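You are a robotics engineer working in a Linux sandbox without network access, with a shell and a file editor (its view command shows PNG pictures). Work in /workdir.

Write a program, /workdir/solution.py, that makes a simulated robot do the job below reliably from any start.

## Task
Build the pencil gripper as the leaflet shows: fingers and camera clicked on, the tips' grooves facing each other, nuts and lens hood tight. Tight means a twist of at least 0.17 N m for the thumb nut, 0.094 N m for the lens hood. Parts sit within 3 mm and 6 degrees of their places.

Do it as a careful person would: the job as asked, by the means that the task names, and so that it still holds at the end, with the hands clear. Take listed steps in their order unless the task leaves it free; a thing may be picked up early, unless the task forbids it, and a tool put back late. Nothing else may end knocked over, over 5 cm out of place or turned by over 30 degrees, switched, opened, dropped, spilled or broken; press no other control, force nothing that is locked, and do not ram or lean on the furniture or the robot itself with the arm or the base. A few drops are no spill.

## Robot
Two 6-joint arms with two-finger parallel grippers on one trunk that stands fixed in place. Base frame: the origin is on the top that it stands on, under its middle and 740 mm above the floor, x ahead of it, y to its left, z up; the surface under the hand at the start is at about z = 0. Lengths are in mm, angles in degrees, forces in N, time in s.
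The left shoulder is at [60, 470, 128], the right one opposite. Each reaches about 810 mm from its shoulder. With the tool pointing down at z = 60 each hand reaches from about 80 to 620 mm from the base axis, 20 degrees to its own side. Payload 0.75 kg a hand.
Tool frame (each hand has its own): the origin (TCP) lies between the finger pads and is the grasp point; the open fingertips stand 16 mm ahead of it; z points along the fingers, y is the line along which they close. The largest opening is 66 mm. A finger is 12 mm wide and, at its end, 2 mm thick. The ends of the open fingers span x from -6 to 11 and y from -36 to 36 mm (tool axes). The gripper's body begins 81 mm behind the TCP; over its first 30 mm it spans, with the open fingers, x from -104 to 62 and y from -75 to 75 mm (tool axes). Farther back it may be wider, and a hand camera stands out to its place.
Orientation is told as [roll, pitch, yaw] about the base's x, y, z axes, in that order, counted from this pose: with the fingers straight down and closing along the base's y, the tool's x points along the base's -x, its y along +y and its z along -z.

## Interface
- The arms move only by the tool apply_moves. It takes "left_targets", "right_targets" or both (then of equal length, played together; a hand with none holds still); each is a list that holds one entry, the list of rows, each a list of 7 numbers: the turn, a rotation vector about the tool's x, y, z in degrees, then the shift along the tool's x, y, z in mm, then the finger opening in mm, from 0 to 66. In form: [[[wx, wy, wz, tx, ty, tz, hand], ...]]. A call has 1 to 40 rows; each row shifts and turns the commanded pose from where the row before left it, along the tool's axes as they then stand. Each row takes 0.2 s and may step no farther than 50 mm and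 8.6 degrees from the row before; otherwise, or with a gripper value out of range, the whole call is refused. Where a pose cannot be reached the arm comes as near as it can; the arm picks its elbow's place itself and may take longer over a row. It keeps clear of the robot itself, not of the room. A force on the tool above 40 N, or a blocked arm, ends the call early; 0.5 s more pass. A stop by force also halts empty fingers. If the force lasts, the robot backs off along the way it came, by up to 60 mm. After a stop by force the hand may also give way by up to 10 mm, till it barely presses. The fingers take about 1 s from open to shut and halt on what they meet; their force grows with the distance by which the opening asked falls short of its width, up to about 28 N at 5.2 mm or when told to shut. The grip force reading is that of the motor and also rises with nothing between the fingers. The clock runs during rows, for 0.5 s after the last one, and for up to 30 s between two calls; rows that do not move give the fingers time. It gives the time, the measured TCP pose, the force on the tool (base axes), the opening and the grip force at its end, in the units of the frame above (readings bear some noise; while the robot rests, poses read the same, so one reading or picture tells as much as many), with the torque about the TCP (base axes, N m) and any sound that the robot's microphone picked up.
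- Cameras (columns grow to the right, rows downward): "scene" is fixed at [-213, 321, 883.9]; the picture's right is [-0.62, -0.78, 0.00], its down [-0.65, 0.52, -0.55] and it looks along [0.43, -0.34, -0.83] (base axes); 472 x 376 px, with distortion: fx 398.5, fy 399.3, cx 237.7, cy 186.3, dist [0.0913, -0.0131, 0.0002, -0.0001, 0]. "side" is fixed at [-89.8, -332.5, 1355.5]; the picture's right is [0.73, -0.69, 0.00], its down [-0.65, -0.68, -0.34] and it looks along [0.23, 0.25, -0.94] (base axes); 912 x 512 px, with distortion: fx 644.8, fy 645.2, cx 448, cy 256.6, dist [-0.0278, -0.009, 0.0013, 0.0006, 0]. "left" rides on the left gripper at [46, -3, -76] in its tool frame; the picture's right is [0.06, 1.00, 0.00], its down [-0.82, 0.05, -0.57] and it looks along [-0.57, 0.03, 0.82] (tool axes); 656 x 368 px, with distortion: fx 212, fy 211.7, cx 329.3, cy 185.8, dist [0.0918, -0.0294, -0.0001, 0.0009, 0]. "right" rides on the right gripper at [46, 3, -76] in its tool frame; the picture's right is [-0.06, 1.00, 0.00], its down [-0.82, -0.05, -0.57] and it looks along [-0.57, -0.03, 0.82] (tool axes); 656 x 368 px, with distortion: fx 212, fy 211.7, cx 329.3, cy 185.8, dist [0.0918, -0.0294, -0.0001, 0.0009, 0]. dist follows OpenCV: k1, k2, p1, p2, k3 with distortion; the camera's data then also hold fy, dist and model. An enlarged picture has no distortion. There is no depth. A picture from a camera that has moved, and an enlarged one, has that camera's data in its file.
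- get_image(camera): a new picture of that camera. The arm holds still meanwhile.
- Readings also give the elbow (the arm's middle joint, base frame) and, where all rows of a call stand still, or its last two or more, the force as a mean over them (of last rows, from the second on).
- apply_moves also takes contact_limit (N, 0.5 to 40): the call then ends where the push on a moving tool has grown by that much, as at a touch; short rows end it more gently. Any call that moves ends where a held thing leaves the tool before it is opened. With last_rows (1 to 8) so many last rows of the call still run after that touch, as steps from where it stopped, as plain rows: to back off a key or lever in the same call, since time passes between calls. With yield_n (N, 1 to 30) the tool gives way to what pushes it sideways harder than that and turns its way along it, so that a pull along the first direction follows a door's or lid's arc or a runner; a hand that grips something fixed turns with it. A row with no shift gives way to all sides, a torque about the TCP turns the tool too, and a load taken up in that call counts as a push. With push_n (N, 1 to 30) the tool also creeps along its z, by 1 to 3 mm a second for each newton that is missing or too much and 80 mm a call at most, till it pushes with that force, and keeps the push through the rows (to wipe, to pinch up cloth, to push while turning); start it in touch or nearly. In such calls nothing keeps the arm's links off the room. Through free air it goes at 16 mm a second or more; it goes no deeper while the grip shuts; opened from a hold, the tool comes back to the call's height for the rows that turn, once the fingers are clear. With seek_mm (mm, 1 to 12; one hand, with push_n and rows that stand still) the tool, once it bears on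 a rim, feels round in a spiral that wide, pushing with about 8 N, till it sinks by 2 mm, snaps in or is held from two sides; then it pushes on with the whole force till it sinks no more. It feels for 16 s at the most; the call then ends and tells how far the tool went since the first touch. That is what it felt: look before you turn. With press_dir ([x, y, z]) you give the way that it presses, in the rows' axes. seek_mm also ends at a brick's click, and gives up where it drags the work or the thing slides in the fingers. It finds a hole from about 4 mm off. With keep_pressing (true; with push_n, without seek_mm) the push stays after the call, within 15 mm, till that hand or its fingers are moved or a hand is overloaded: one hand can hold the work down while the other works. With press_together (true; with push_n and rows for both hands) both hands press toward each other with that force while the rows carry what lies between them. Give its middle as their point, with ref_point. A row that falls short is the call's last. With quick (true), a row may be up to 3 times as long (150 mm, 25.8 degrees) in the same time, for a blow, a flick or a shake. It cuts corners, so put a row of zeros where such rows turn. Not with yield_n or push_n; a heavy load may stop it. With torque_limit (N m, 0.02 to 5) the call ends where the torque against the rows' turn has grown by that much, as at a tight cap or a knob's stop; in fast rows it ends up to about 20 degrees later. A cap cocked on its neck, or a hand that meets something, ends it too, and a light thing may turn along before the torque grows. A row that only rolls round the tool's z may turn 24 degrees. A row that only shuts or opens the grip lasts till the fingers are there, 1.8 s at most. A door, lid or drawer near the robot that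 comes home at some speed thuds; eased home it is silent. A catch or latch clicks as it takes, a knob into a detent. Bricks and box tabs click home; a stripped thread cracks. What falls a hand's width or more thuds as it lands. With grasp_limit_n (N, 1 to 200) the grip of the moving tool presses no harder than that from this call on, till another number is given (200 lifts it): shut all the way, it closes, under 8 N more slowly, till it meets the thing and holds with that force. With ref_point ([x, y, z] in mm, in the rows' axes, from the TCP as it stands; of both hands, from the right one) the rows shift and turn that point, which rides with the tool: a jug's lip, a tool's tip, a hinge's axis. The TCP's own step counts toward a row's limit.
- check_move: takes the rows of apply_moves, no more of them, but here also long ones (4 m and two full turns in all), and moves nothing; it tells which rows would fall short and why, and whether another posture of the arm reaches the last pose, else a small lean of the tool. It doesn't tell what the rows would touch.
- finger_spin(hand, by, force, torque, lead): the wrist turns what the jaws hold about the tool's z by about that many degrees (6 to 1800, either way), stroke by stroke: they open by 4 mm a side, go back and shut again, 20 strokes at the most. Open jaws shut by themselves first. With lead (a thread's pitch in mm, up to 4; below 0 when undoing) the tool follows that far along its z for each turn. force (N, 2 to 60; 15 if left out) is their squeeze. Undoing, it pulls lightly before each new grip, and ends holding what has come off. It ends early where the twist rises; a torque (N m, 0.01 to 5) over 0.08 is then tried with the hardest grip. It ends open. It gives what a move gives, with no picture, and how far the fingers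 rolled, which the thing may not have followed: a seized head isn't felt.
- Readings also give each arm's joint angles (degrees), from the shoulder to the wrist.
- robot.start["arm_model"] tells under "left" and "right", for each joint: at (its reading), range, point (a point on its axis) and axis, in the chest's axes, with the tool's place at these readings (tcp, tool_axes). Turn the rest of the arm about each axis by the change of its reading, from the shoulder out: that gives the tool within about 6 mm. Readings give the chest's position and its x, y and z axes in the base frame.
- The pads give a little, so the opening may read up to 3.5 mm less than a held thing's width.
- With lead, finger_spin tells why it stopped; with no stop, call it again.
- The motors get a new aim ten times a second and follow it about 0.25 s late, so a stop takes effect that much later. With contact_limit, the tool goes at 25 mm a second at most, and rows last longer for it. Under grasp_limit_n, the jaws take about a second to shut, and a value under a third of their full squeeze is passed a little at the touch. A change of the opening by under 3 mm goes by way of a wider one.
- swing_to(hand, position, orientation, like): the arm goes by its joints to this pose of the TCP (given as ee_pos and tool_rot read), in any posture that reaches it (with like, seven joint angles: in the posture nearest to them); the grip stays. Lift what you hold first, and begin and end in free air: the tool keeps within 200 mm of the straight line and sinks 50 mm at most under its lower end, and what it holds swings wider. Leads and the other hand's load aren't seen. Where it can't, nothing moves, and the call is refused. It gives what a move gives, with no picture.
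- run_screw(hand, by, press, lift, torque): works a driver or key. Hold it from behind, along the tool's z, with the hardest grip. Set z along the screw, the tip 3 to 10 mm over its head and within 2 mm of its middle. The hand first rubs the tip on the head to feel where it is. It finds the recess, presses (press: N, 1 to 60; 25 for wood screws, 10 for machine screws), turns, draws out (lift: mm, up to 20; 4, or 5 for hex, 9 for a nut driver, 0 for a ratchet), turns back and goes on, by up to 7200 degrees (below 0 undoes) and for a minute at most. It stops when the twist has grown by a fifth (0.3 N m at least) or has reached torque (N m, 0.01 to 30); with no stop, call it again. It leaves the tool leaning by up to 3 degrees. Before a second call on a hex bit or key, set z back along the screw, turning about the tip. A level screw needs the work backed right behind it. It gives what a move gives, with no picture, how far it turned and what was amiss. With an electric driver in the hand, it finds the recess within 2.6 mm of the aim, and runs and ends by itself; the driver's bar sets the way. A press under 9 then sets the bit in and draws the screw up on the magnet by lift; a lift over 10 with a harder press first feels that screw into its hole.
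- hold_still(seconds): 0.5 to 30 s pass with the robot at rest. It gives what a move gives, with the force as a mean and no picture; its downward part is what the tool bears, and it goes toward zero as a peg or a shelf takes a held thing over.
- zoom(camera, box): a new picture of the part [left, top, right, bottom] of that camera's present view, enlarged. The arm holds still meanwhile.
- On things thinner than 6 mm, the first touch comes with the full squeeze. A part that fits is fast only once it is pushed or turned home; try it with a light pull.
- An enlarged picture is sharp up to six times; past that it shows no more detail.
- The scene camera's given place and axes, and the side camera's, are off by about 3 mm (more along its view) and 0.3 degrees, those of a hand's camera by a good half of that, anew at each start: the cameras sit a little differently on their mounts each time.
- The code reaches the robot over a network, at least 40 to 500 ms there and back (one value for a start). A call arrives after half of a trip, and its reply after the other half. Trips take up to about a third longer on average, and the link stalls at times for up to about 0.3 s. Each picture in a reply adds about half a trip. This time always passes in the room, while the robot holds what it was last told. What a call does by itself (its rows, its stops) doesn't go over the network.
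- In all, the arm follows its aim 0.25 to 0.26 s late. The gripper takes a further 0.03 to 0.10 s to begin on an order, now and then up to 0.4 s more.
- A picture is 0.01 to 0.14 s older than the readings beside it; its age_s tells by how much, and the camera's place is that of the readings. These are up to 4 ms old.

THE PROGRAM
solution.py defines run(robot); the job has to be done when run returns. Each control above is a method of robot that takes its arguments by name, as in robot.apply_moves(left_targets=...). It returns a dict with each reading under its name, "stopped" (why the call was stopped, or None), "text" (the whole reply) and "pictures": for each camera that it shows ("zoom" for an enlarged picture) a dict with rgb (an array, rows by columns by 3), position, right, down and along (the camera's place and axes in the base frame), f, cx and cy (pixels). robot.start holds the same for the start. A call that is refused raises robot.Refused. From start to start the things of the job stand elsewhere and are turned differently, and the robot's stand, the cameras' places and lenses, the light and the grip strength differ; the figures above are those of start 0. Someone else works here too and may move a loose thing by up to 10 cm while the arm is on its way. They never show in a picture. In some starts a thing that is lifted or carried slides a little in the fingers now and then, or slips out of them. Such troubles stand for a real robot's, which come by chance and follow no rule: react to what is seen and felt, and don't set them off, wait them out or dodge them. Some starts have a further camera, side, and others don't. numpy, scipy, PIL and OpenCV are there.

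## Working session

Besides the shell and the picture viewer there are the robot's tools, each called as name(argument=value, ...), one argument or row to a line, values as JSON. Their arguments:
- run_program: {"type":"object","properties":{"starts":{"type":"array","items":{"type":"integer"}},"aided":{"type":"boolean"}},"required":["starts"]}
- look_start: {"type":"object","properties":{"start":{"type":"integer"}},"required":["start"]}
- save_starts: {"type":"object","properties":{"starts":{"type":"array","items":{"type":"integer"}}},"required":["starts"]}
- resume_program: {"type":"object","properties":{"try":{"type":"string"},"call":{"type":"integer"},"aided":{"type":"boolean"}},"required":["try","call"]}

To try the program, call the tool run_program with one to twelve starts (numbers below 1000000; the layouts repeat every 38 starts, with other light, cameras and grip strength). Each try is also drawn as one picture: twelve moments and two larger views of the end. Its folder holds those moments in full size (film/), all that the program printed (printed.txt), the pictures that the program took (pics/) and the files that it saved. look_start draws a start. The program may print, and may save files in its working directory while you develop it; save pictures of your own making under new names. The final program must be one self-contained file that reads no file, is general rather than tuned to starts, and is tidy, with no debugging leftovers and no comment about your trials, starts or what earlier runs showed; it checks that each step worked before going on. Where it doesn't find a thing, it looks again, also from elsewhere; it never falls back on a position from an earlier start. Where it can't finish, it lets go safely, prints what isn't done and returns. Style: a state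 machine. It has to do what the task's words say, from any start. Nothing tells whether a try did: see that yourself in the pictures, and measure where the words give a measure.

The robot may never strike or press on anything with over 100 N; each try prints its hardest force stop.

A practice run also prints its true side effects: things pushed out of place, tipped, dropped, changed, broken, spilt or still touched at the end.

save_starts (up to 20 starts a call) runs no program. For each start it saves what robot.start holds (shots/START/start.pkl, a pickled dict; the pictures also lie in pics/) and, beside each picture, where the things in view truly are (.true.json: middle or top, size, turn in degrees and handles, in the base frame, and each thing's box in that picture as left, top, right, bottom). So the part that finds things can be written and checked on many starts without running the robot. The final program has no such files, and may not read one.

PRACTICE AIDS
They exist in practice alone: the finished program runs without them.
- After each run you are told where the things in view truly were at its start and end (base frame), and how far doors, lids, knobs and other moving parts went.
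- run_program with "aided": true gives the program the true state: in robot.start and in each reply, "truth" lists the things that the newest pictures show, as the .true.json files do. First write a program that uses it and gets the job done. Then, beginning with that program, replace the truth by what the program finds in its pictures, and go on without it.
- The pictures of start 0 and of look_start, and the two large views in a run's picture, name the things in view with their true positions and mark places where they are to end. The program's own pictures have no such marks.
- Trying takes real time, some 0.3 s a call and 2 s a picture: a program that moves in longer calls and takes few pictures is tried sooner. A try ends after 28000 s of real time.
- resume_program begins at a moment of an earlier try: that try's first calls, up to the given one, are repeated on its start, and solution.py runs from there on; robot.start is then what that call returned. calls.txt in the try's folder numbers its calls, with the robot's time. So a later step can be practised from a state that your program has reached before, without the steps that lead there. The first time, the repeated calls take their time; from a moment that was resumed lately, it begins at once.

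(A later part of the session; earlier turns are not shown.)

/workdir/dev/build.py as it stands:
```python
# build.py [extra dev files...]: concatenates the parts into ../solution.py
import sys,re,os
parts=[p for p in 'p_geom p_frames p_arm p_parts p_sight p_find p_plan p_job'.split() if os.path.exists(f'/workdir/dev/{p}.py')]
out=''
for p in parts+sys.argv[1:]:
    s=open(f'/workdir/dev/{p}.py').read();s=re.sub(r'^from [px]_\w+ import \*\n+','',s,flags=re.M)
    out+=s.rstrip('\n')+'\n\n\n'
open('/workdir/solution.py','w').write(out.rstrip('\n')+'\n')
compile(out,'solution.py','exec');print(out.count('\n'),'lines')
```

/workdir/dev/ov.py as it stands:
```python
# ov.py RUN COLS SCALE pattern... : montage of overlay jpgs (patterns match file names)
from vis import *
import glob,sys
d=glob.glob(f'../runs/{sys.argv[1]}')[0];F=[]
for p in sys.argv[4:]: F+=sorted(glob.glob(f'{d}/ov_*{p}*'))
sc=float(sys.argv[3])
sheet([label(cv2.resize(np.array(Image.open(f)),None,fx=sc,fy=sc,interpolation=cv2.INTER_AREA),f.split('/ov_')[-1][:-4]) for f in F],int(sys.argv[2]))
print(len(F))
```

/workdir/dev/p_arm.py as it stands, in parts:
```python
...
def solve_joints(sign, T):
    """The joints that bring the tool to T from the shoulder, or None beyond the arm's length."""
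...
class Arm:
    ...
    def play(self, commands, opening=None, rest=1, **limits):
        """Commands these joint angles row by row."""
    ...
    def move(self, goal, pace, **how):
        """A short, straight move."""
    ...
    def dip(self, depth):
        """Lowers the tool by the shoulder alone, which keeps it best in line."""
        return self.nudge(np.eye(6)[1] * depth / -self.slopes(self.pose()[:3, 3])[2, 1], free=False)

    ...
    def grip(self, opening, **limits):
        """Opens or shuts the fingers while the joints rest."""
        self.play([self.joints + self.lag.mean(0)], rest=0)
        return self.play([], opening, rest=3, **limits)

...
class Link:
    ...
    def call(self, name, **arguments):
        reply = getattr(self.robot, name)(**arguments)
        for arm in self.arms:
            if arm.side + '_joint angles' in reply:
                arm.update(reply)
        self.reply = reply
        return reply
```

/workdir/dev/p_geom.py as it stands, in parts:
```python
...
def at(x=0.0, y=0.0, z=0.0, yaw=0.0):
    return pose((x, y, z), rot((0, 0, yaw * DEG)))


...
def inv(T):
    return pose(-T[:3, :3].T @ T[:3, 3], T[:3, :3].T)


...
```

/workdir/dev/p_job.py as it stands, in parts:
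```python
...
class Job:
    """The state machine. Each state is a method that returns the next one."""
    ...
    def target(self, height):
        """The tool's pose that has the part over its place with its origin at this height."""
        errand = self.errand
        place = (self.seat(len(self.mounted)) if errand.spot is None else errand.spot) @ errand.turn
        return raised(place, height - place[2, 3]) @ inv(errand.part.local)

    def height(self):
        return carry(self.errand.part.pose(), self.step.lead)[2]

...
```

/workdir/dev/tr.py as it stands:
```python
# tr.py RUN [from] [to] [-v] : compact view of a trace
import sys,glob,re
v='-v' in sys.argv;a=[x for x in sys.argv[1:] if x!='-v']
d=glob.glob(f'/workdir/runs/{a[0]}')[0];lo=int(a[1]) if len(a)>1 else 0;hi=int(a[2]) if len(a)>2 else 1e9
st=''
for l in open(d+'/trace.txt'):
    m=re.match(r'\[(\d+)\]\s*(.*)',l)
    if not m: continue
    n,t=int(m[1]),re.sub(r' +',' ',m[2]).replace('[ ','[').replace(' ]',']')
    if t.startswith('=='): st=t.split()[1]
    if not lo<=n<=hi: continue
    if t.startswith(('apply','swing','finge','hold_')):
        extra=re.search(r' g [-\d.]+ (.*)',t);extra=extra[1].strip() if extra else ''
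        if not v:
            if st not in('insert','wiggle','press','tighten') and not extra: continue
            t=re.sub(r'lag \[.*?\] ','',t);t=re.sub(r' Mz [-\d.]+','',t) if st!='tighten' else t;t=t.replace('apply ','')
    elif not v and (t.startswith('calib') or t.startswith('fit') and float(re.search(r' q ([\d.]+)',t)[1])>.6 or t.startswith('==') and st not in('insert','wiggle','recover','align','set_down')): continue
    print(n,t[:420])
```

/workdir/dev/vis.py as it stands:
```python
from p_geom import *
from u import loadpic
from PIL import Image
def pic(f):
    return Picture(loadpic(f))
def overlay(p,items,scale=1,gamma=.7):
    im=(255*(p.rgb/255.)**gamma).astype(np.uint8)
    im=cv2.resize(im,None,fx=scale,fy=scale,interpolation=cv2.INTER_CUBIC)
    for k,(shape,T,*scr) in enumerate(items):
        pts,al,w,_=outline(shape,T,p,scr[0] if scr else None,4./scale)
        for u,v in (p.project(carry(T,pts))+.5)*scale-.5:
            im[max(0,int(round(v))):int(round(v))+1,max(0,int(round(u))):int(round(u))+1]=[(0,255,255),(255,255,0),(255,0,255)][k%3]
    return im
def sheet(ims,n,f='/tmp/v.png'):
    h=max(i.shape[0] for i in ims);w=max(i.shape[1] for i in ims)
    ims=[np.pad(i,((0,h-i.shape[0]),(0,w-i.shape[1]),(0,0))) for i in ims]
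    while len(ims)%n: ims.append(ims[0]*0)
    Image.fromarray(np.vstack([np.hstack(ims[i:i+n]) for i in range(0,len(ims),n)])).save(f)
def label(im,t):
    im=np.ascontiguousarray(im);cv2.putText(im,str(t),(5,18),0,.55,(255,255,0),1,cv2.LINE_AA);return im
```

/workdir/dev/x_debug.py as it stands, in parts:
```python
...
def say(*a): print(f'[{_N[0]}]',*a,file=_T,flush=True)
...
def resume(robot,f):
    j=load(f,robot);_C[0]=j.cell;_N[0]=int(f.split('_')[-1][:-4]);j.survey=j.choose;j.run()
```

```bash
cd /workdir/dev; python tr.py 017_start76 170 | cut -c1-330 | sed 's/ w [0-9.]* g [0-9.]*//'
```

```text
173 MOUNTED motor shell [0.27 -0. -0.5 -0.47 0.97 -0.18] base [270.23 -50.12 -0.] -89.58
176 plan left jaw guide [215.75 237.46 -0.] cost 1.3 lean 8 w 56 open 66.0 64 yaw -83 
185 fit left motor shell q 0.00 n 0 f 212 moved [0. 0. 0. 0. 0. 0.] 0.0s
185 == align 4 cpu 13
187 fit left motor shell q 0.00 n 0 f 212 moved [0. 0. 0. 0. 0. 0.] 0.0s
191 fit left motor shell q 0.00 n 0 f 212 moved [0. 0. 0. 0. 0. 0.] 0.0s
194 fit left motor shell q 0.00 n 0 f 212 moved [0. 0. 0. 0. 0. 0.] 0.0s
194 == insert 4 cpu 14
194 part vs seat [0.09 -0.44 35.67 -0.54 0.02 0.16] in hand [-0.82 -0.04 -0.23 -0.59 -0.06 -0.07]
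195 l 3 [270.8 -44.5 109.7] F [-0.7 2. -0.] h 89.5 
196 l 6 [270.8 -43.9 100.4] F [4.1 -11.9 -1.] h 80.2 
197 l 6 [270.4 -44.4 90.] F [0.1 -3.2 2.2] h 69.9 
198 l 6 [270.4 -44.3 81.] F [0.7 -2.9 4.] h 60.8 
199 l 5 [270.5 -44.3 79.9] F [0.7 -4.1 14.4] h 59.8 
199 part vs seat [-0.48 -0.14 -0.16 -0.18 0.32 0.02] in hand [-0.82 -0.04 -0.23 -0.59 -0.06 -0.07]
200 l 5 [270.5 -44.4 79.9] F [0.5 -1.5 15.7] h 59.8 
200 part vs seat [-0.57 -0.15 -0.2 -0.24 0.37 -0.02] in hand [-0.82 -0.04 -0.23 -0.59 -0.06 -0.07]
205 MOUNTED jaw guide [0.38 0.19 -0.42 0.19 0.58 0.15] base [270.32 -50.06 0.] -89.60
208 plan left pinion [287.63 73.03 0.] cost 1.9 lean 8 w 26.8 open 40.8 32.8 yaw -86 
218 fit left motor q 0.00 n 0 f 212 moved [0. 0. 0. 0. 0. 0.] 0.0s
218 == align 5 cpu 16
220 fit left motor q 0.55 n 7 f 646 moved [-0.2 0.02 0.72 0.37 -0.23 0.01] 0.0s
220 == insert 5 cpu 16
220 part vs seat [0.17 0.4 24.14 0.28 -0.52 -0.11] in hand [2.81 1.64 -1.75 0.15 -0.51 0.17]
221 l 3 [271.6 -43.9 103.7] F [-1.6 2.6 2.8] h 83.0 
222 l 6 [271.2 -43.7 93.5] F [1. -1.7 2.7] h 72.8 
223 l 6 [271.2 -43.4 85.8] F [-1.9 4.6 3.7] h 65.1 
224 l 5 [271.3 -43.6 85.6] F [0.8 -2. 14.2] h 64.9 
224 part vs seat [0.07 0.5 -0.08 0.32 -0.25 -0.04] in hand [2.81 1.64 -1.75 0.15 -0.51 0.17]
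225 l 5 [271.3 -43.5 85.7] F [-0.6 2.7 12.5] h 65.0 
225 part vs seat [0.02 0.5 -0.01 0.31 -0.26 0.1] in hand [2.81 1.64 -1.75 0.15 -0.51 0.17]
230 MOUNTED pinion [0.87 0.54 0.73 0.02 -0.44 1.63] base [270.39 -50.05 -0.] -89.58
233 plan right toothed jaw [247.29 -176.07 -0.] cost 0.0 lean 0 w 9 open 23 17 yaw 121 
241 == align 6 cpu 18
246 == insert 6 cpu 19
246 part vs seat [-0.56 -0.03 17.64 -0.58 0.02 0.31] in hand [-1.34 -0.07 -0.15 -0.28 0.59 0.18]
247 r 3 [289.6 -31.5 104.2] F [-1.4 -2.7 0.3] h 72.5 
248 r 6 [289.5 -32. 97.6] F [5. 9.2 5.6] h 65.6 
249 r 5 [290. -31.9 97.5] F [0.7 2. 15.3] h 65.4 
249 part vs seat [-0.73 0.76 0.36 0.1 0.43 -0.11] in hand [-1.34 -0.07 -0.15 -0.28 0.59 0.18]
250 r 6 [289.9 -31.8 97.5] F [-1. -2.1 12.2] h 65.4 
250 part vs seat [-0.83 0.86 0.38 0.33 0.33 0.04] in hand [-1.34 -0.07 -0.15 -0.28 0.59 0.18]
255 MOUNTED toothed jaw [-0.09 0.69 0.73 -0.07 -0.32 -0.17] base [270.3 -50.02 -0.] -89.59
257 plan right toothed jaw [255.51 -280.85 0.] cost 0.0 lean 0 w 9 open 23 17 yaw 114 
265 fit right toothed jaw q 0.59 n 167 f 212 moved [0.09 0.29 -0.18 0.46 0.25 -0.01] 0.0s
265 == align 7 cpu 20
268 == insert 7 cpu 20
268 part vs seat [0.82 -0.25 16.53 -0.32 -0.11 0.08] in hand [-0.79 -0.03 0.03 -0.04 0.12 0.03]
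269 r 3 [251.4 -63.4 102.5] F [-2.6 -5.6 -1.] h 70.2 
270 r 6 [251.2 -63.5 97.7] F [2.4 8. 6.9] h 65.8 
271 r 5 [251.4 -63.1 97.4] F [-0.8 -0.4 11.3] h 65.6 
271 part vs seat [0.71 -0.16 0.6 -0.21 -0.38 0.1] in hand [-0.79 -0.03 0.03 -0.04 0.12 0.03]
272 r 5 [251.6 -62.7 97.4] F [0.5 2.7 16.6] h 65.6 
272 part vs seat [1.24 -0.37 0.56 -0.28 -0.48 0.14] in hand [-0.79 -0.03 0.03 -0.04 0.12 0.03]
277 MOUNTED toothed jaw [-0.49 -0.56 0.65 -0.1 0.13 -0.06] base [270.16 -50.04 -0.] -89.63
280 plan left slotted cover [319.12 274.16 12.] cost 1.4 lean 8 w 56 open 66.0 64 yaw -116 
289 == align 8 cpu 23
304 == insert 8 cpu 23
304 part vs seat [-0.5 0.19 26.75 -1.1 0.96 0.01] in hand [-0.32 -0.06 -0.12 -0.46 -0.27 -0.01]
305 l 3 [270. -45.3 111.7] F [-4.3 11.3 -2.8] h 93.5 
306 l 6 [270.5 -45.4 110.9] F [0.4 -0.4 13.1] h 92.7 
307 l 6 [270.5 -45. 101.3] F [-0.3 0.3 1.6] h 83.2 
308 l 6 [270.4 -45.2 98.5] F [1.1 -2.7 15.] h 80.4 
309 l 6 [270.4 -45.2 98.4] F [0.5 -1.4 16.4] h 80.3 
309 == wiggle 8 cpu 23 2.0
310 l 20 [270.4 -44.8 95.9] F [3.3 -9.4 -0.2] h 77.7 
311 l 5 [270.4 -45.4 94.2] F [0.8 -2.3 14.1] h 76.0 
311 part vs seat [-1.12 -0.17 -0. -0.2 0.52 -0.14] in hand [-0.32 -0.06 -0.12 -0.46 -0.27 -0.01]
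312 l 5 [270.3 -45.4 94.1] F [-1. 2.9 13.8] h 75.9 
312 part vs seat [-1.14 -0.13 -0.08 -0.14 0.54 -0.13] in hand [-0.32 -0.06 -0.12 -0.46 -0.27 -0.01]
317 MOUNTED slotted cover [0.63 0.05 0.12 0.19 0.46 -0.05] base [270.19 -50.04 -0.] -89.67
320 plan right ball bearing [177.54 -109.34 -0.] cost 0.0 lean 0 w 15.5 open 29.5 23.5 yaw 45 
328 fit right motor q 0.53 n 10 f 329 moved [0.5 0.08 -0.9 -0.22 0.43 0.] 0.0s
328 == align 9 cpu 25
330 fit right motor q 0.00 n 0 f 799 moved [0. 0. 0. 0. 0. 0.] 0.0s
338 fit right motor q 0.00 n 0 f 799 moved [0. 0. 0. 0. 0. 0.] 0.0s
338 == insert 9 cpu 27
338 part vs seat [0.43 0.27 14.97 -0.13 0.57 0.1] in hand [0.09 0.03 0.67 0.14 -0.27 -0.02]
339 r 3 [272.6 -48.8 102.5] F [-2.4 -3.3 1.7] h 82.2 
340 r 6 [272.3 -48.3 98.8] F [3.6 7.6 7.8] h 78.5 
341 r 6 [272.1 -48.2 98.8] F [0.4 2.6 18.6] h 78.5 
341 == wiggle 9 cpu 27 2.0
342 r 20 [272.3 -47.4 99.2] F [-5.2 -9.9 2.9] h 78.8 
343 r 6 [272.3 -47.5 99.2] F [-0.5 0.7 15.7] h 78.8 
343 == wiggle 9 cpu 27 3.0
344 r 20 [272.3 -48.2 98.8] F [-5.5 -10.3 0.8] h 78.4 
345 r 6 [272.4 -48. 98.8] F [0.9 3.8 18.8] h 78.4 
345 == wiggle 9 cpu 27 4.0
346 r 20 [271.8 -48.1 98.8] F [-5.3 -9.9 2.4] h 78.5 
346 part vs seat [-0.03 1.13 3.5 0.47 -0.27 0.25] in hand [0.09 0.03 0.67 0.14 -0.27 -0.02]
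347 r 5 [271.9 -48. 98.9] F [-2. 0.1 14.6] h 78.5 
347 part vs seat [0.2 1.25 3.5 0.63 -0.48 0.17] in hand [0.09 0.03 0.67 0.14 -0.27 -0.02]
352 MOUNTED ball bearing [0.71 0.09 0.66 -0.29 0.04 -0.38] base [270.07 -50. -0.] -89.69
354 plan right thumb nut [329.28 -390.74 -0.] cost 0.0 lean 0 w 23.7 open 37.7 31.7 yaw 16 
362 == align 10 cpu 30
372 == insert 10 cpu 30
372 part vs seat [0.05 0.42 15.11 0.72 0.11 0.11] in hand [0.75 0.19 -0.89 -0.04 0.22 0.03]
373 r 3 [269.5 -4.8 116.7] F [-1.5 -2.8 0.3] h 88.8 
374 r 6 [269.3 -4.9 116.1] F [4.8 11.2 6.4] h 88.2 
375 r 6 [269.3 -4.5 114.8] F [0.3 0.6 14.] h 87.0 
376 r 6 [269.3 -4.5 114.8] F [1. 3.6 15.2] h 86.9 
376 == wiggle 10 cpu 30 2.0
377 r 20 [269.3 -4.5 114.8] F [-6.2 -10. 2.6] h 86.9 
378 r 6 [269.4 -4.6 114.6] F [1.5 5.3 15.8] h 86.7 
378 == wiggle 10 cpu 30 3.0
379 r 20 [269.3 -4.5 114.6] F [-5.4 -12.8 1.6] h 86.7 
380 r 6 [269.4 -4.4 114.3] F [0.6 1.4 16.] h 86.5 
380 == wiggle 10 cpu 30 4.0
381 r 20 [269.4 -4.4 114.3] F [-4.2 -9.7 2.5] h 86.4 
381 part vs seat [0.47 0.26 4.43 0.12 -0.3 -0.14] in hand [0.75 0.19 -0.89 -0.04 0.22 0.03]
382 r 5 [269.4 -4.5 114.3] F [0.5 2.1 13.8] h 86.4 
383 r 2 [269.4 -4.5 114.3] F [1.2 2.6 -0.8] h 86.4 Mz -0.03 
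384 finge r 0 [269.7 -5. 119.9] F [-0.5 1.1 -4.7] h 92.0 Mz 0.04 {'hand': 'right', 'by': 1800, 'lead': 1.0, 'torque': 0.22} fingers rolled: 272.0 strokes: 8 stopped: the arm has no room for the strokes
385 finge r 0 [269.6 -4.3 120.] F [-2.8 -6.2 -2.3] h 92.2 Mz 0.02 {'hand': 'right', 'by': 1800, 'lead': 1.0, 'torque': 0.22} fingers rolled: 473.0 strokes: 7
386 finge r 0 [270.1 -5. 115.4] F [2.3 5. 0.] h 87.5 Mz -0.03 {'hand': 'right', 'by': 1800, 'lead': 1.0, 'torque': 0.22} fingers rolled: 467.0 strokes: 4
386 part vs seat [-0.85 -0.84 5.48 1.28 1.65 -154.66] in hand [0.75 0.19 -0.89 -0.04 0.22 0.03]
390 MOUNTED thumb nut [0.11 -0.07 1.03 0.35 0.54 1.3] base [269.9 -50.03 -0.] -89.80
393 fit left thumb nut q 0.01 n 224 f 1026 moved [-0.07 4.06 -1.87 -0.04 0.07 0.34] 0.0s
393 == recover 11 cpu 31 the thumb nut is not where it was
```

```bash
cd /workdir/dev; python - <<'E'
from PIL import Image
import glob,numpy as np
im=Image.open('/workdir/runs/017_start76/film.png').convert('RGB');a=np.array(im.crop((0,600,1280,1000)));a=(255*(a/255.)**.6).astype(np.uint8)
F=sorted(glob.glob('/workdir/runs/017_start76/film/*'));print([f.split('/')[-1] for f in F])
b=np.hstack([np.array(Image.open(f).convert('RGB').crop((100,100,313,270)).resize((426,340))) for f in F[4:7]]);b=np.vstack([b,np.hstack([np.array(Image.open(f).convert('RGB').crop((100,100,313,270)).resize((426,340))) for f in F[7:10]])]);b=(255*(b/255.)**.6).astype(np.uint8)
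Image.fromarray(np.vstack([a[:,:1278],b])).save('/tmp/v.png')
E
sed -n 383,387p ../runs/017_start76/calls.txt
```

```text
['00_0s.png', '01_43s.png', '02_70s.png', '03_105s.png', '04_158s.png', '05_206s.png', '06_293s.png', '07_366s.png', '08_512s.png', '09_712s.png', '10_817s.png', '11_970s.png']
383 764.1 s apply_moves
384 816.6 s finger_spin
385 884.4 s finger_spin
386 950.4 s finger_spin
387 953.0 s apply_moves
```

View /tmp/v.png

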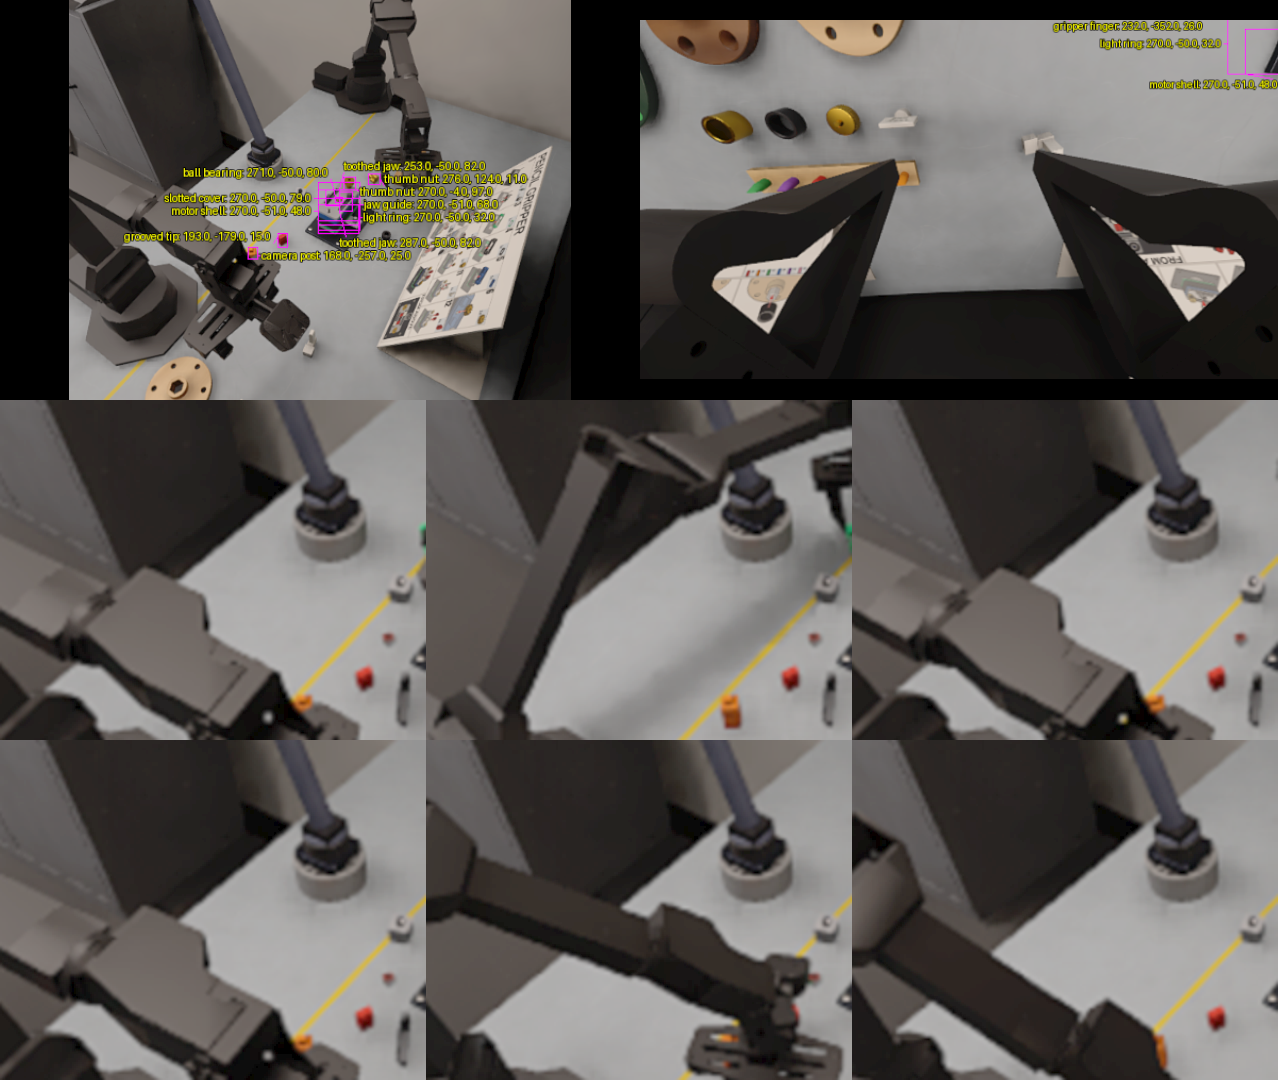

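```bash
cd /workdir/dev
cat > x_e1.py <<'E'
from x_t2 import *
def truth(r,name): return [(t['centre'],t['yaw'],t['tilt']) for t in r.get('truth',[]) if name in t['name']]
def tighten(self):
    arm=self.errand.arm;link=self.cell.link
    link.call('get_image',camera='side')
    q0=arm.joints.copy();say('q',q0,truth(link.reply,'nut'))
    def roll(to,pace=22,**k):
        qc=solve_joints(arm.sign,inv(arm.shoulder)@arm.command);d=(to-qc[5])*arm.sign;n=int(abs(d)/pace)+1
        rows=[[0,0,d/n,0,0,0,arm.opening]]*n+[[0]*6+[arm.opening]]*2
        arm.command=arm.command@at(yaw=d)
        r=link.call('apply_moves',**{arm.side+'_targets':[rows]},**k);say('   q6 %.1f'%arm.joints[5],truth(r,'nut'),r[arm.side+'_wrist_torque']);return r
    axis=self.target(86)
    for i in range(16):
        arm.grip(33);roll(-80*arm.sign)
        arm.play([],0,rest=3)
        arm.dip(1.0) if False else None
        r=roll(80*arm.sign,16,torque_limit=0.1)
        if r['stopped']: break
    for i in range(14):
        r=link.call('apply_moves',**{arm.side+'_targets':[[[0,0,2,0,0,0,0]]+[[0]*7]*2]});say('   q6 %.1f'%arm.joints[5],truth(r,'nut'),r[arm.side+'_wrist_torque'])
        if abs(r[arm.side+'_wrist_torque'][2])>0.9: break
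    return None
Job.tighten=tighten
def insert(self):
    arm,step=self.errand.arm,self.step
    arm.dip(self.height()-step.entry+3)
    for i in range(2): arm.move(self.target(self.height()-5),4,rest=3,free=False)
    return self.tighten
Job.insert=insert
def run(robot):
    say(truth(robot.start,'nut'))
    resume(robot,'/workdir/runs/017_start76/state_352.pkl')
E
ls ../runs/017_start76/state*; python build.py x_debug x_t2 x_e1
```

```text
../runs/017_start76/state_134.pkl
../runs/017_start76/state_16.pkl
../runs/017_start76/state_173.pkl
../runs/017_start76/state_205.pkl
../runs/017_start76/state_230.pkl
../runs/017_start76/state_255.pkl
../runs/017_start76/state_277.pkl
../runs/017_start76/state_317.pkl
../runs/017_start76/state_352.pkl
../runs/017_start76/state_390.pkl
../runs/017_start76/state_58.pkl
../runs/017_start76/state_94.pkl
1625 lines
```

resume_program(
  try="017_start76",
  call=352,
  aided=true,
)

```text
start 76: the program ran to its end; ended at 924 s after 114 calls; force stops 0; side effects: none; picture: runs/018_start76/film.png
truly, at the start (base frame, mm): gripper motor middle [489.0, 218.0, 28.0], turned -159.0 degrees; driver board middle [349.0, 167.0, 18.0], turned -83.0 degrees; light ring middle [151.0, 64.0, 4.0], turned 135.0 degrees; motor shell middle [91.0, 262.0, 12.0], turned -96.0 degrees; jaw guide middle [217.0, 238.0, 8.0], turned -84.0 degrees; pinion middle [288.0, 73.0, 5.0], turned 64.0 degrees; slotted cover middle [320.0, 274.0, 15.0], turned -117.0 degrees; ball bearing middle [177.0, -109.0, 5.0], turned -13.0 degrees; toothed jaw middle [255.0, -281.0, 17.0], turned 113.0 degrees; grooved tip middle [129.0, -355.0, 15.0], turned 74.0 degrees; toothed jaw middle [247.0, -176.0, 17.0], turned -59.0 degrees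; grooved tip middle [193.0, -179.0, 15.0], turned -21.0 degrees; camera post middle [168.0, -257.0, 25.0], turned 127.0 degrees; thumb nut middle [371.0, 85.0, 12.0], turned 35.0 degrees; gripper finger middle [232.0, -352.0, 26.0], turned -75.0 degrees; thumb nut middle [329.0, -391.0, 12.0], turned -74.0 degrees
truly, at the end (base frame, mm): driver board middle [270.0, -78.0, 41.0], turned -90.0 degrees; light ring middle [270.0, -50.0, 32.0], turned 90.0 degrees; motor shell middle [270.0, -51.0, 48.0], turned 90.0 degrees; jaw guide middle [270.0, -51.0, 68.0], turned 90.0 degrees; pinion middle [271.0, -50.0, 70.0], turned -118.0 degrees; slotted cover middle [270.0, -50.0, 79.0], turned 90.0 degrees; ball bearing middle [271.0, -50.0, 80.0], turned 1.0 degrees; toothed jaw middle [253.0, -50.0, 82.0], turned 90.0 degrees; grooved tip middle [129.0, -355.0, 15.0], turned 74.0 degrees; toothed jaw middle [287.0, -50.0, 82.0], turned -89.0 degrees; grooved tip middle [193.0, -179.0, 15.0], turned -21.0 degrees; camera post middle [168.0, -257.0, 25.0], turned 127.0 degrees; thumb nut middle [371.0, 85.0, 12.0], turned 35.0 degrees; gripper finger middle [232.0, -352.0, 26.0], turned -75.0 degrees; thumb nut middle [270.0, -4.0, 95.0], turned 17.0 degrees; gripper finger middle [391.0, -351.0, 26.0], turned -168.0 degrees
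```

```bash
cd /workdir; ls dev runs; cd dev; grep q6 ../runs/018_start76/trace.txt | head -120
```

```text
dev:
anf.py
anf2.py
anlag.py
anq.py
anst.py
armfit.py
armfit2.py
ba.py
build.py
fake.py
fing.py
fixp.py
gba.pkl
gba.py
gba2.pkl
gba_old.pkl
init_fit.py
leaf_00.png
leaf_01.png
leaf_10.png
leaf_11.png
leaf_20.png
leaf_21.png
leaflet.png
lib0.py
m.py
mdl.py
mkviews.py
mont.py
mont2.py
ortho.py
ov.py
p_arm.py
p_frames.py
p_geom.py
p_job.py
p_parts.py
p_plan.py
p_sight.py
par_base.pkl
par_bearing.pkl
par_board.pkl
par_camera.pkl
par_cover.pkl
par_finger.pkl
par_guide.pkl
par_hood.pkl
par_jaw.pkl
par_motor.pkl
par_nut.pkl
par_pinion.pkl
par_post.pkl
par_ring.pkl
par_shell.pkl
par_tip.pkl
pixo.py
reinit.py
rel.pkl
show.py
stitch.py
top.py
tr.py
u.py
views.pkl
vis.py
x_debug.py
x_e1.py
x_grip.py
x_grip2.py
x_plan.py
x_steps.py
x_t1.py
x_t2.py

runs:
003_start0
004_start0
005_start0
006_start0
007_start0
008_start1
009_start0
010_start0
011_start0
011_start2
012_start0
013_start0
014_start0
015_start0
016_start0
016_start38
017_start0
017_start76
018_start76
[375]    q6 -79.9 [([371.0, 85.0, 12.0], 35.0, 0), ([270.0, -4.0, 100.0], -28.0, 0)] [-0.15, 0.12, 0.01]
[377]    q6 79.5 [([371.0, 85.0, 12.0], 35.0, 0), ([270.0, -4.0, 99.0], 171.0, 0)] [-0.18, -0.01, 0.07]
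[380]    q6 -80.1 [([371.0, 85.0, 12.0], 35.0, 0), ([270.0, -4.0, 99.0], 171.0, 0)] [-0.24, 0.06, -0.04]
[382]    q6 79.6 [([371.0, 85.0, 12.0], 35.0, 0), ([270.0, -4.0, 99.0], 14.0, 0)] [-0.02, -0.15, 0.06]
[385]    q6 -79.9 [([371.0, 85.0, 12.0], 35.0, 0), ([270.0, -4.0, 99.0], 14.0, 0)] [0.0, 0.04, -0.05]
[387]    q6 79.8 [([371.0, 85.0, 12.0], 35.0, 0), ([270.0, -4.0, 99.0], -146.0, 0)] [-0.47, 0.07, 0.03]
[390]    q6 -79.6 [([371.0, 85.0, 12.0], 35.0, 0), ([270.0, -4.0, 99.0], -146.0, 0)] [-0.16, 0.15, -0.01]
[392]    q6 79.7 [([371.0, 85.0, 12.0], 35.0, 0), ([270.0, -4.0, 98.0], 53.0, 0)] [-0.33, 0.13, 0.02]
[395]    q6 -79.7 [([371.0, 85.0, 12.0], 35.0, 0), ([270.0, -4.0, 98.0], 53.0, 0)] [-0.11, -0.01, 0.02]
[397]    q6 79.8 [([371.0, 85.0, 12.0], 35.0, 0), ([270.0, -4.0, 98.0], -106.0, 0)] [-0.19, 0.1, 0.04]
[400]    q6 -79.7 [([371.0, 85.0, 12.0], 35.0, 0), ([270.0, -4.0, 98.0], -106.0, 0)] [-0.1, 0.0, -0.04]
[402]    q6 79.6 [([371.0, 85.0, 12.0], 35.0, 0), ([270.0, -4.0, 97.0], 92.0, 0)] [-0.1, 0.01, 0.07]
[405]    q6 -79.8 [([371.0, 85.0, 12.0], 35.0, 0), ([270.0, -4.0, 97.0], 92.0, 0)] [-0.11, 0.06, -0.04]
[407]    q6 79.8 [([371.0, 85.0, 12.0], 35.0, 0), ([270.0, -4.0, 97.0], -67.0, 0)] [-0.36, 0.09, 0.04]
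[410]    q6 -79.7 [([371.0, 85.0, 12.0], 35.0, 0), ([270.0, -4.0, 97.0], -67.0, 0)] [-0.01, -0.02, 0.0]
[412]    q6 79.8 [([371.0, 85.0, 12.0], 35.0, 0), ([270.0, -4.0, 96.0], 130.0, 0)] [-0.04, 0.04, 0.06]
[415]    q6 -79.4 [([371.0, 85.0, 12.0], 35.0, 0), ([270.0, -4.0, 96.0], 130.0, 0)] [-0.18, 0.14, 0.01]
[417]    q6 80.1 [([371.0, 85.0, 12.0], 35.0, 0), ([270.0, -4.0, 96.0], -22.0, 0)] [-0.1, 0.1, 0.02]
[420]    q6 -79.4 [([371.0, 85.0, 12.0], 35.0, 0), ([270.0, -4.0, 96.0], -22.0, 0)] [-0.15, 0.11, -0.06]
[422]    q6 79.8 [([371.0, 85.0, 12.0], 35.0, 0), ([270.0, -4.0, 95.0], 178.0, 0)] [-0.24, 0.05, 0.03]
[425]    q6 -79.3 [([371.0, 85.0, 12.0], 35.0, 0), ([270.0, -4.0, 95.0], 178.0, 0)] [-0.16, 0.07, -0.06]
[427]    q6 79.9 [([371.0, 85.0, 12.0], 35.0, 0), ([270.0, -4.0, 95.0], 17.0, 0)] [0.09, -0.01, 0.05]
[430]    q6 -79.3 [([371.0, 85.0, 12.0], 35.0, 0), ([270.0, -4.0, 95.0], 17.0, 0)] [0.14, -0.13, -0.03]
[432]    q6 80.3 [([371.0, 85.0, 12.0], 35.0, 0), ([270.0, -4.0, 95.0], 17.0, 0)] [-0.18, 0.03, -0.03]
[435]    q6 -79.2 [([371.0, 85.0, 12.0], 35.0, 0), ([270.0, -4.0, 95.0], 17.0, 0)] [-0.19, 0.08, -0.03]
[437]    q6 80.1 [([371.0, 85.0, 12.0], 35.0, 0), ([270.0, -4.0, 95.0], 17.0, 0)] [-0.19, 0.03, 0.03]
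[440]    q6 -79.3 [([371.0, 85.0, 12.0], 35.0, 0), ([270.0, -4.0, 95.0], 17.0, 0)] [0.2, -0.12, -0.02]
[442]    q6 80.0 [([371.0, 85.0, 12.0], 35.0, 0), ([270.0, -4.0, 95.0], 17.0, 0)] [0.12, -0.08, 0.07]
[445]    q6 -79.5 [([371.0, 85.0, 12.0], 35.0, 0), ([270.0, -4.0, 95.0], 17.0, 0)] [0.12, -0.1, -0.01]
[447]    q6 80.4 [([371.0, 85.0, 12.0], 35.0, 0), ([270.0, -4.0, 95.0], 17.0, 0)] [-0.13, 0.03, 0.06]
[450]    q6 -79.2 [([371.0, 85.0, 12.0], 35.0, 0), ([270.0, -4.0, 95.0], 17.0, 0)] [-0.15, 0.1, -0.01]
[452]    q6 80.2 [([371.0, 85.0, 12.0], 35.0, 0), ([270.0, -4.0, 95.0], 17.0, 0)] [0.17, -0.12, 0.05]
[453]    q6 82.1 [([371.0, 85.0, 12.0], 35.0, 0), ([270.0, -4.0, 95.0], 17.0, 0)] [-0.17, 0.09, 0.02]
[454]    q6 84.0 [([371.0, 85.0, 12.0], 35.0, 0), ([270.0, -4.0, 95.0], 17.0, 0)] [-0.1, 0.08, -0.01]
[455]    q6 86.2 [([371.0, 85.0, 12.0], 35.0, 0), ([270.0, -4.0, 95.0], 17.0, 0)] [-0.18, 0.09, 0.03]
[456]    q6 88.1 [([371.0, 85.0, 12.0], 35.0, 0), ([270.0, -4.0, 95.0], 17.0, 0)] [-0.14, 0.11, 0.0]
[457]    q6 90.3 [([371.0, 85.0, 12.0], 35.0, 0), ([270.0, -4.0, 95.0], 17.0, 0)] [-0.2, 0.12, 0.01]
[458]    q6 92.3 [([371.0, 85.0, 12.0], 35.0, 0), ([270.0, -4.0, 95.0], 17.0, 0)] [-0.17, 0.07, 0.03]
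[459]    q6 94.3 [([371.0, 85.0, 12.0], 35.0, 0), ([270.0, -4.0, 95.0], 17.0, 0)] [-0.16, 0.09, 0.02]
[460]    q6 96.0 [([371.0, 85.0, 12.0], 35.0, 0), ([270.0, -4.0, 95.0], 17.0, 0)] [0.17, -0.12, 0.01]
[461]    q6 98.2 [([371.0, 85.0, 12.0], 35.0, 0), ([270.0, -4.0, 95.0], 17.0, 0)] [-0.2, 0.08, 0.03]
[462]    q6 100.1 [([371.0, 85.0, 12.0], 35.0, 0), ([270.0, -4.0, 95.0], 17.0, 0)] [0.15, -0.14, 0.01]
[463]    q6 102.2 [([371.0, 85.0, 12.0], 35.0, 0), ([270.0, -4.0, 95.0], 17.0, 0)] [0.14, -0.14, 0.03]
[464]    q6 104.1 [([371.0, 85.0, 12.0], 35.0, 0), ([270.0, -4.0, 95.0], 17.0, 0)] [-0.21, 0.1, 0.0]
[465]    q6 106.1 [([371.0, 85.0, 12.0], 35.0, 0), ([270.0, -4.0, 95.0], 17.0, 0)] [-0.1, 0.08, 0.0]
[466]    q6 108.4 [([371.0, 85.0, 12.0], 35.0, 0), ([270.0, -4.0, 95.0], 17.0, 0)] [0.15, -0.12, 0.0]
```

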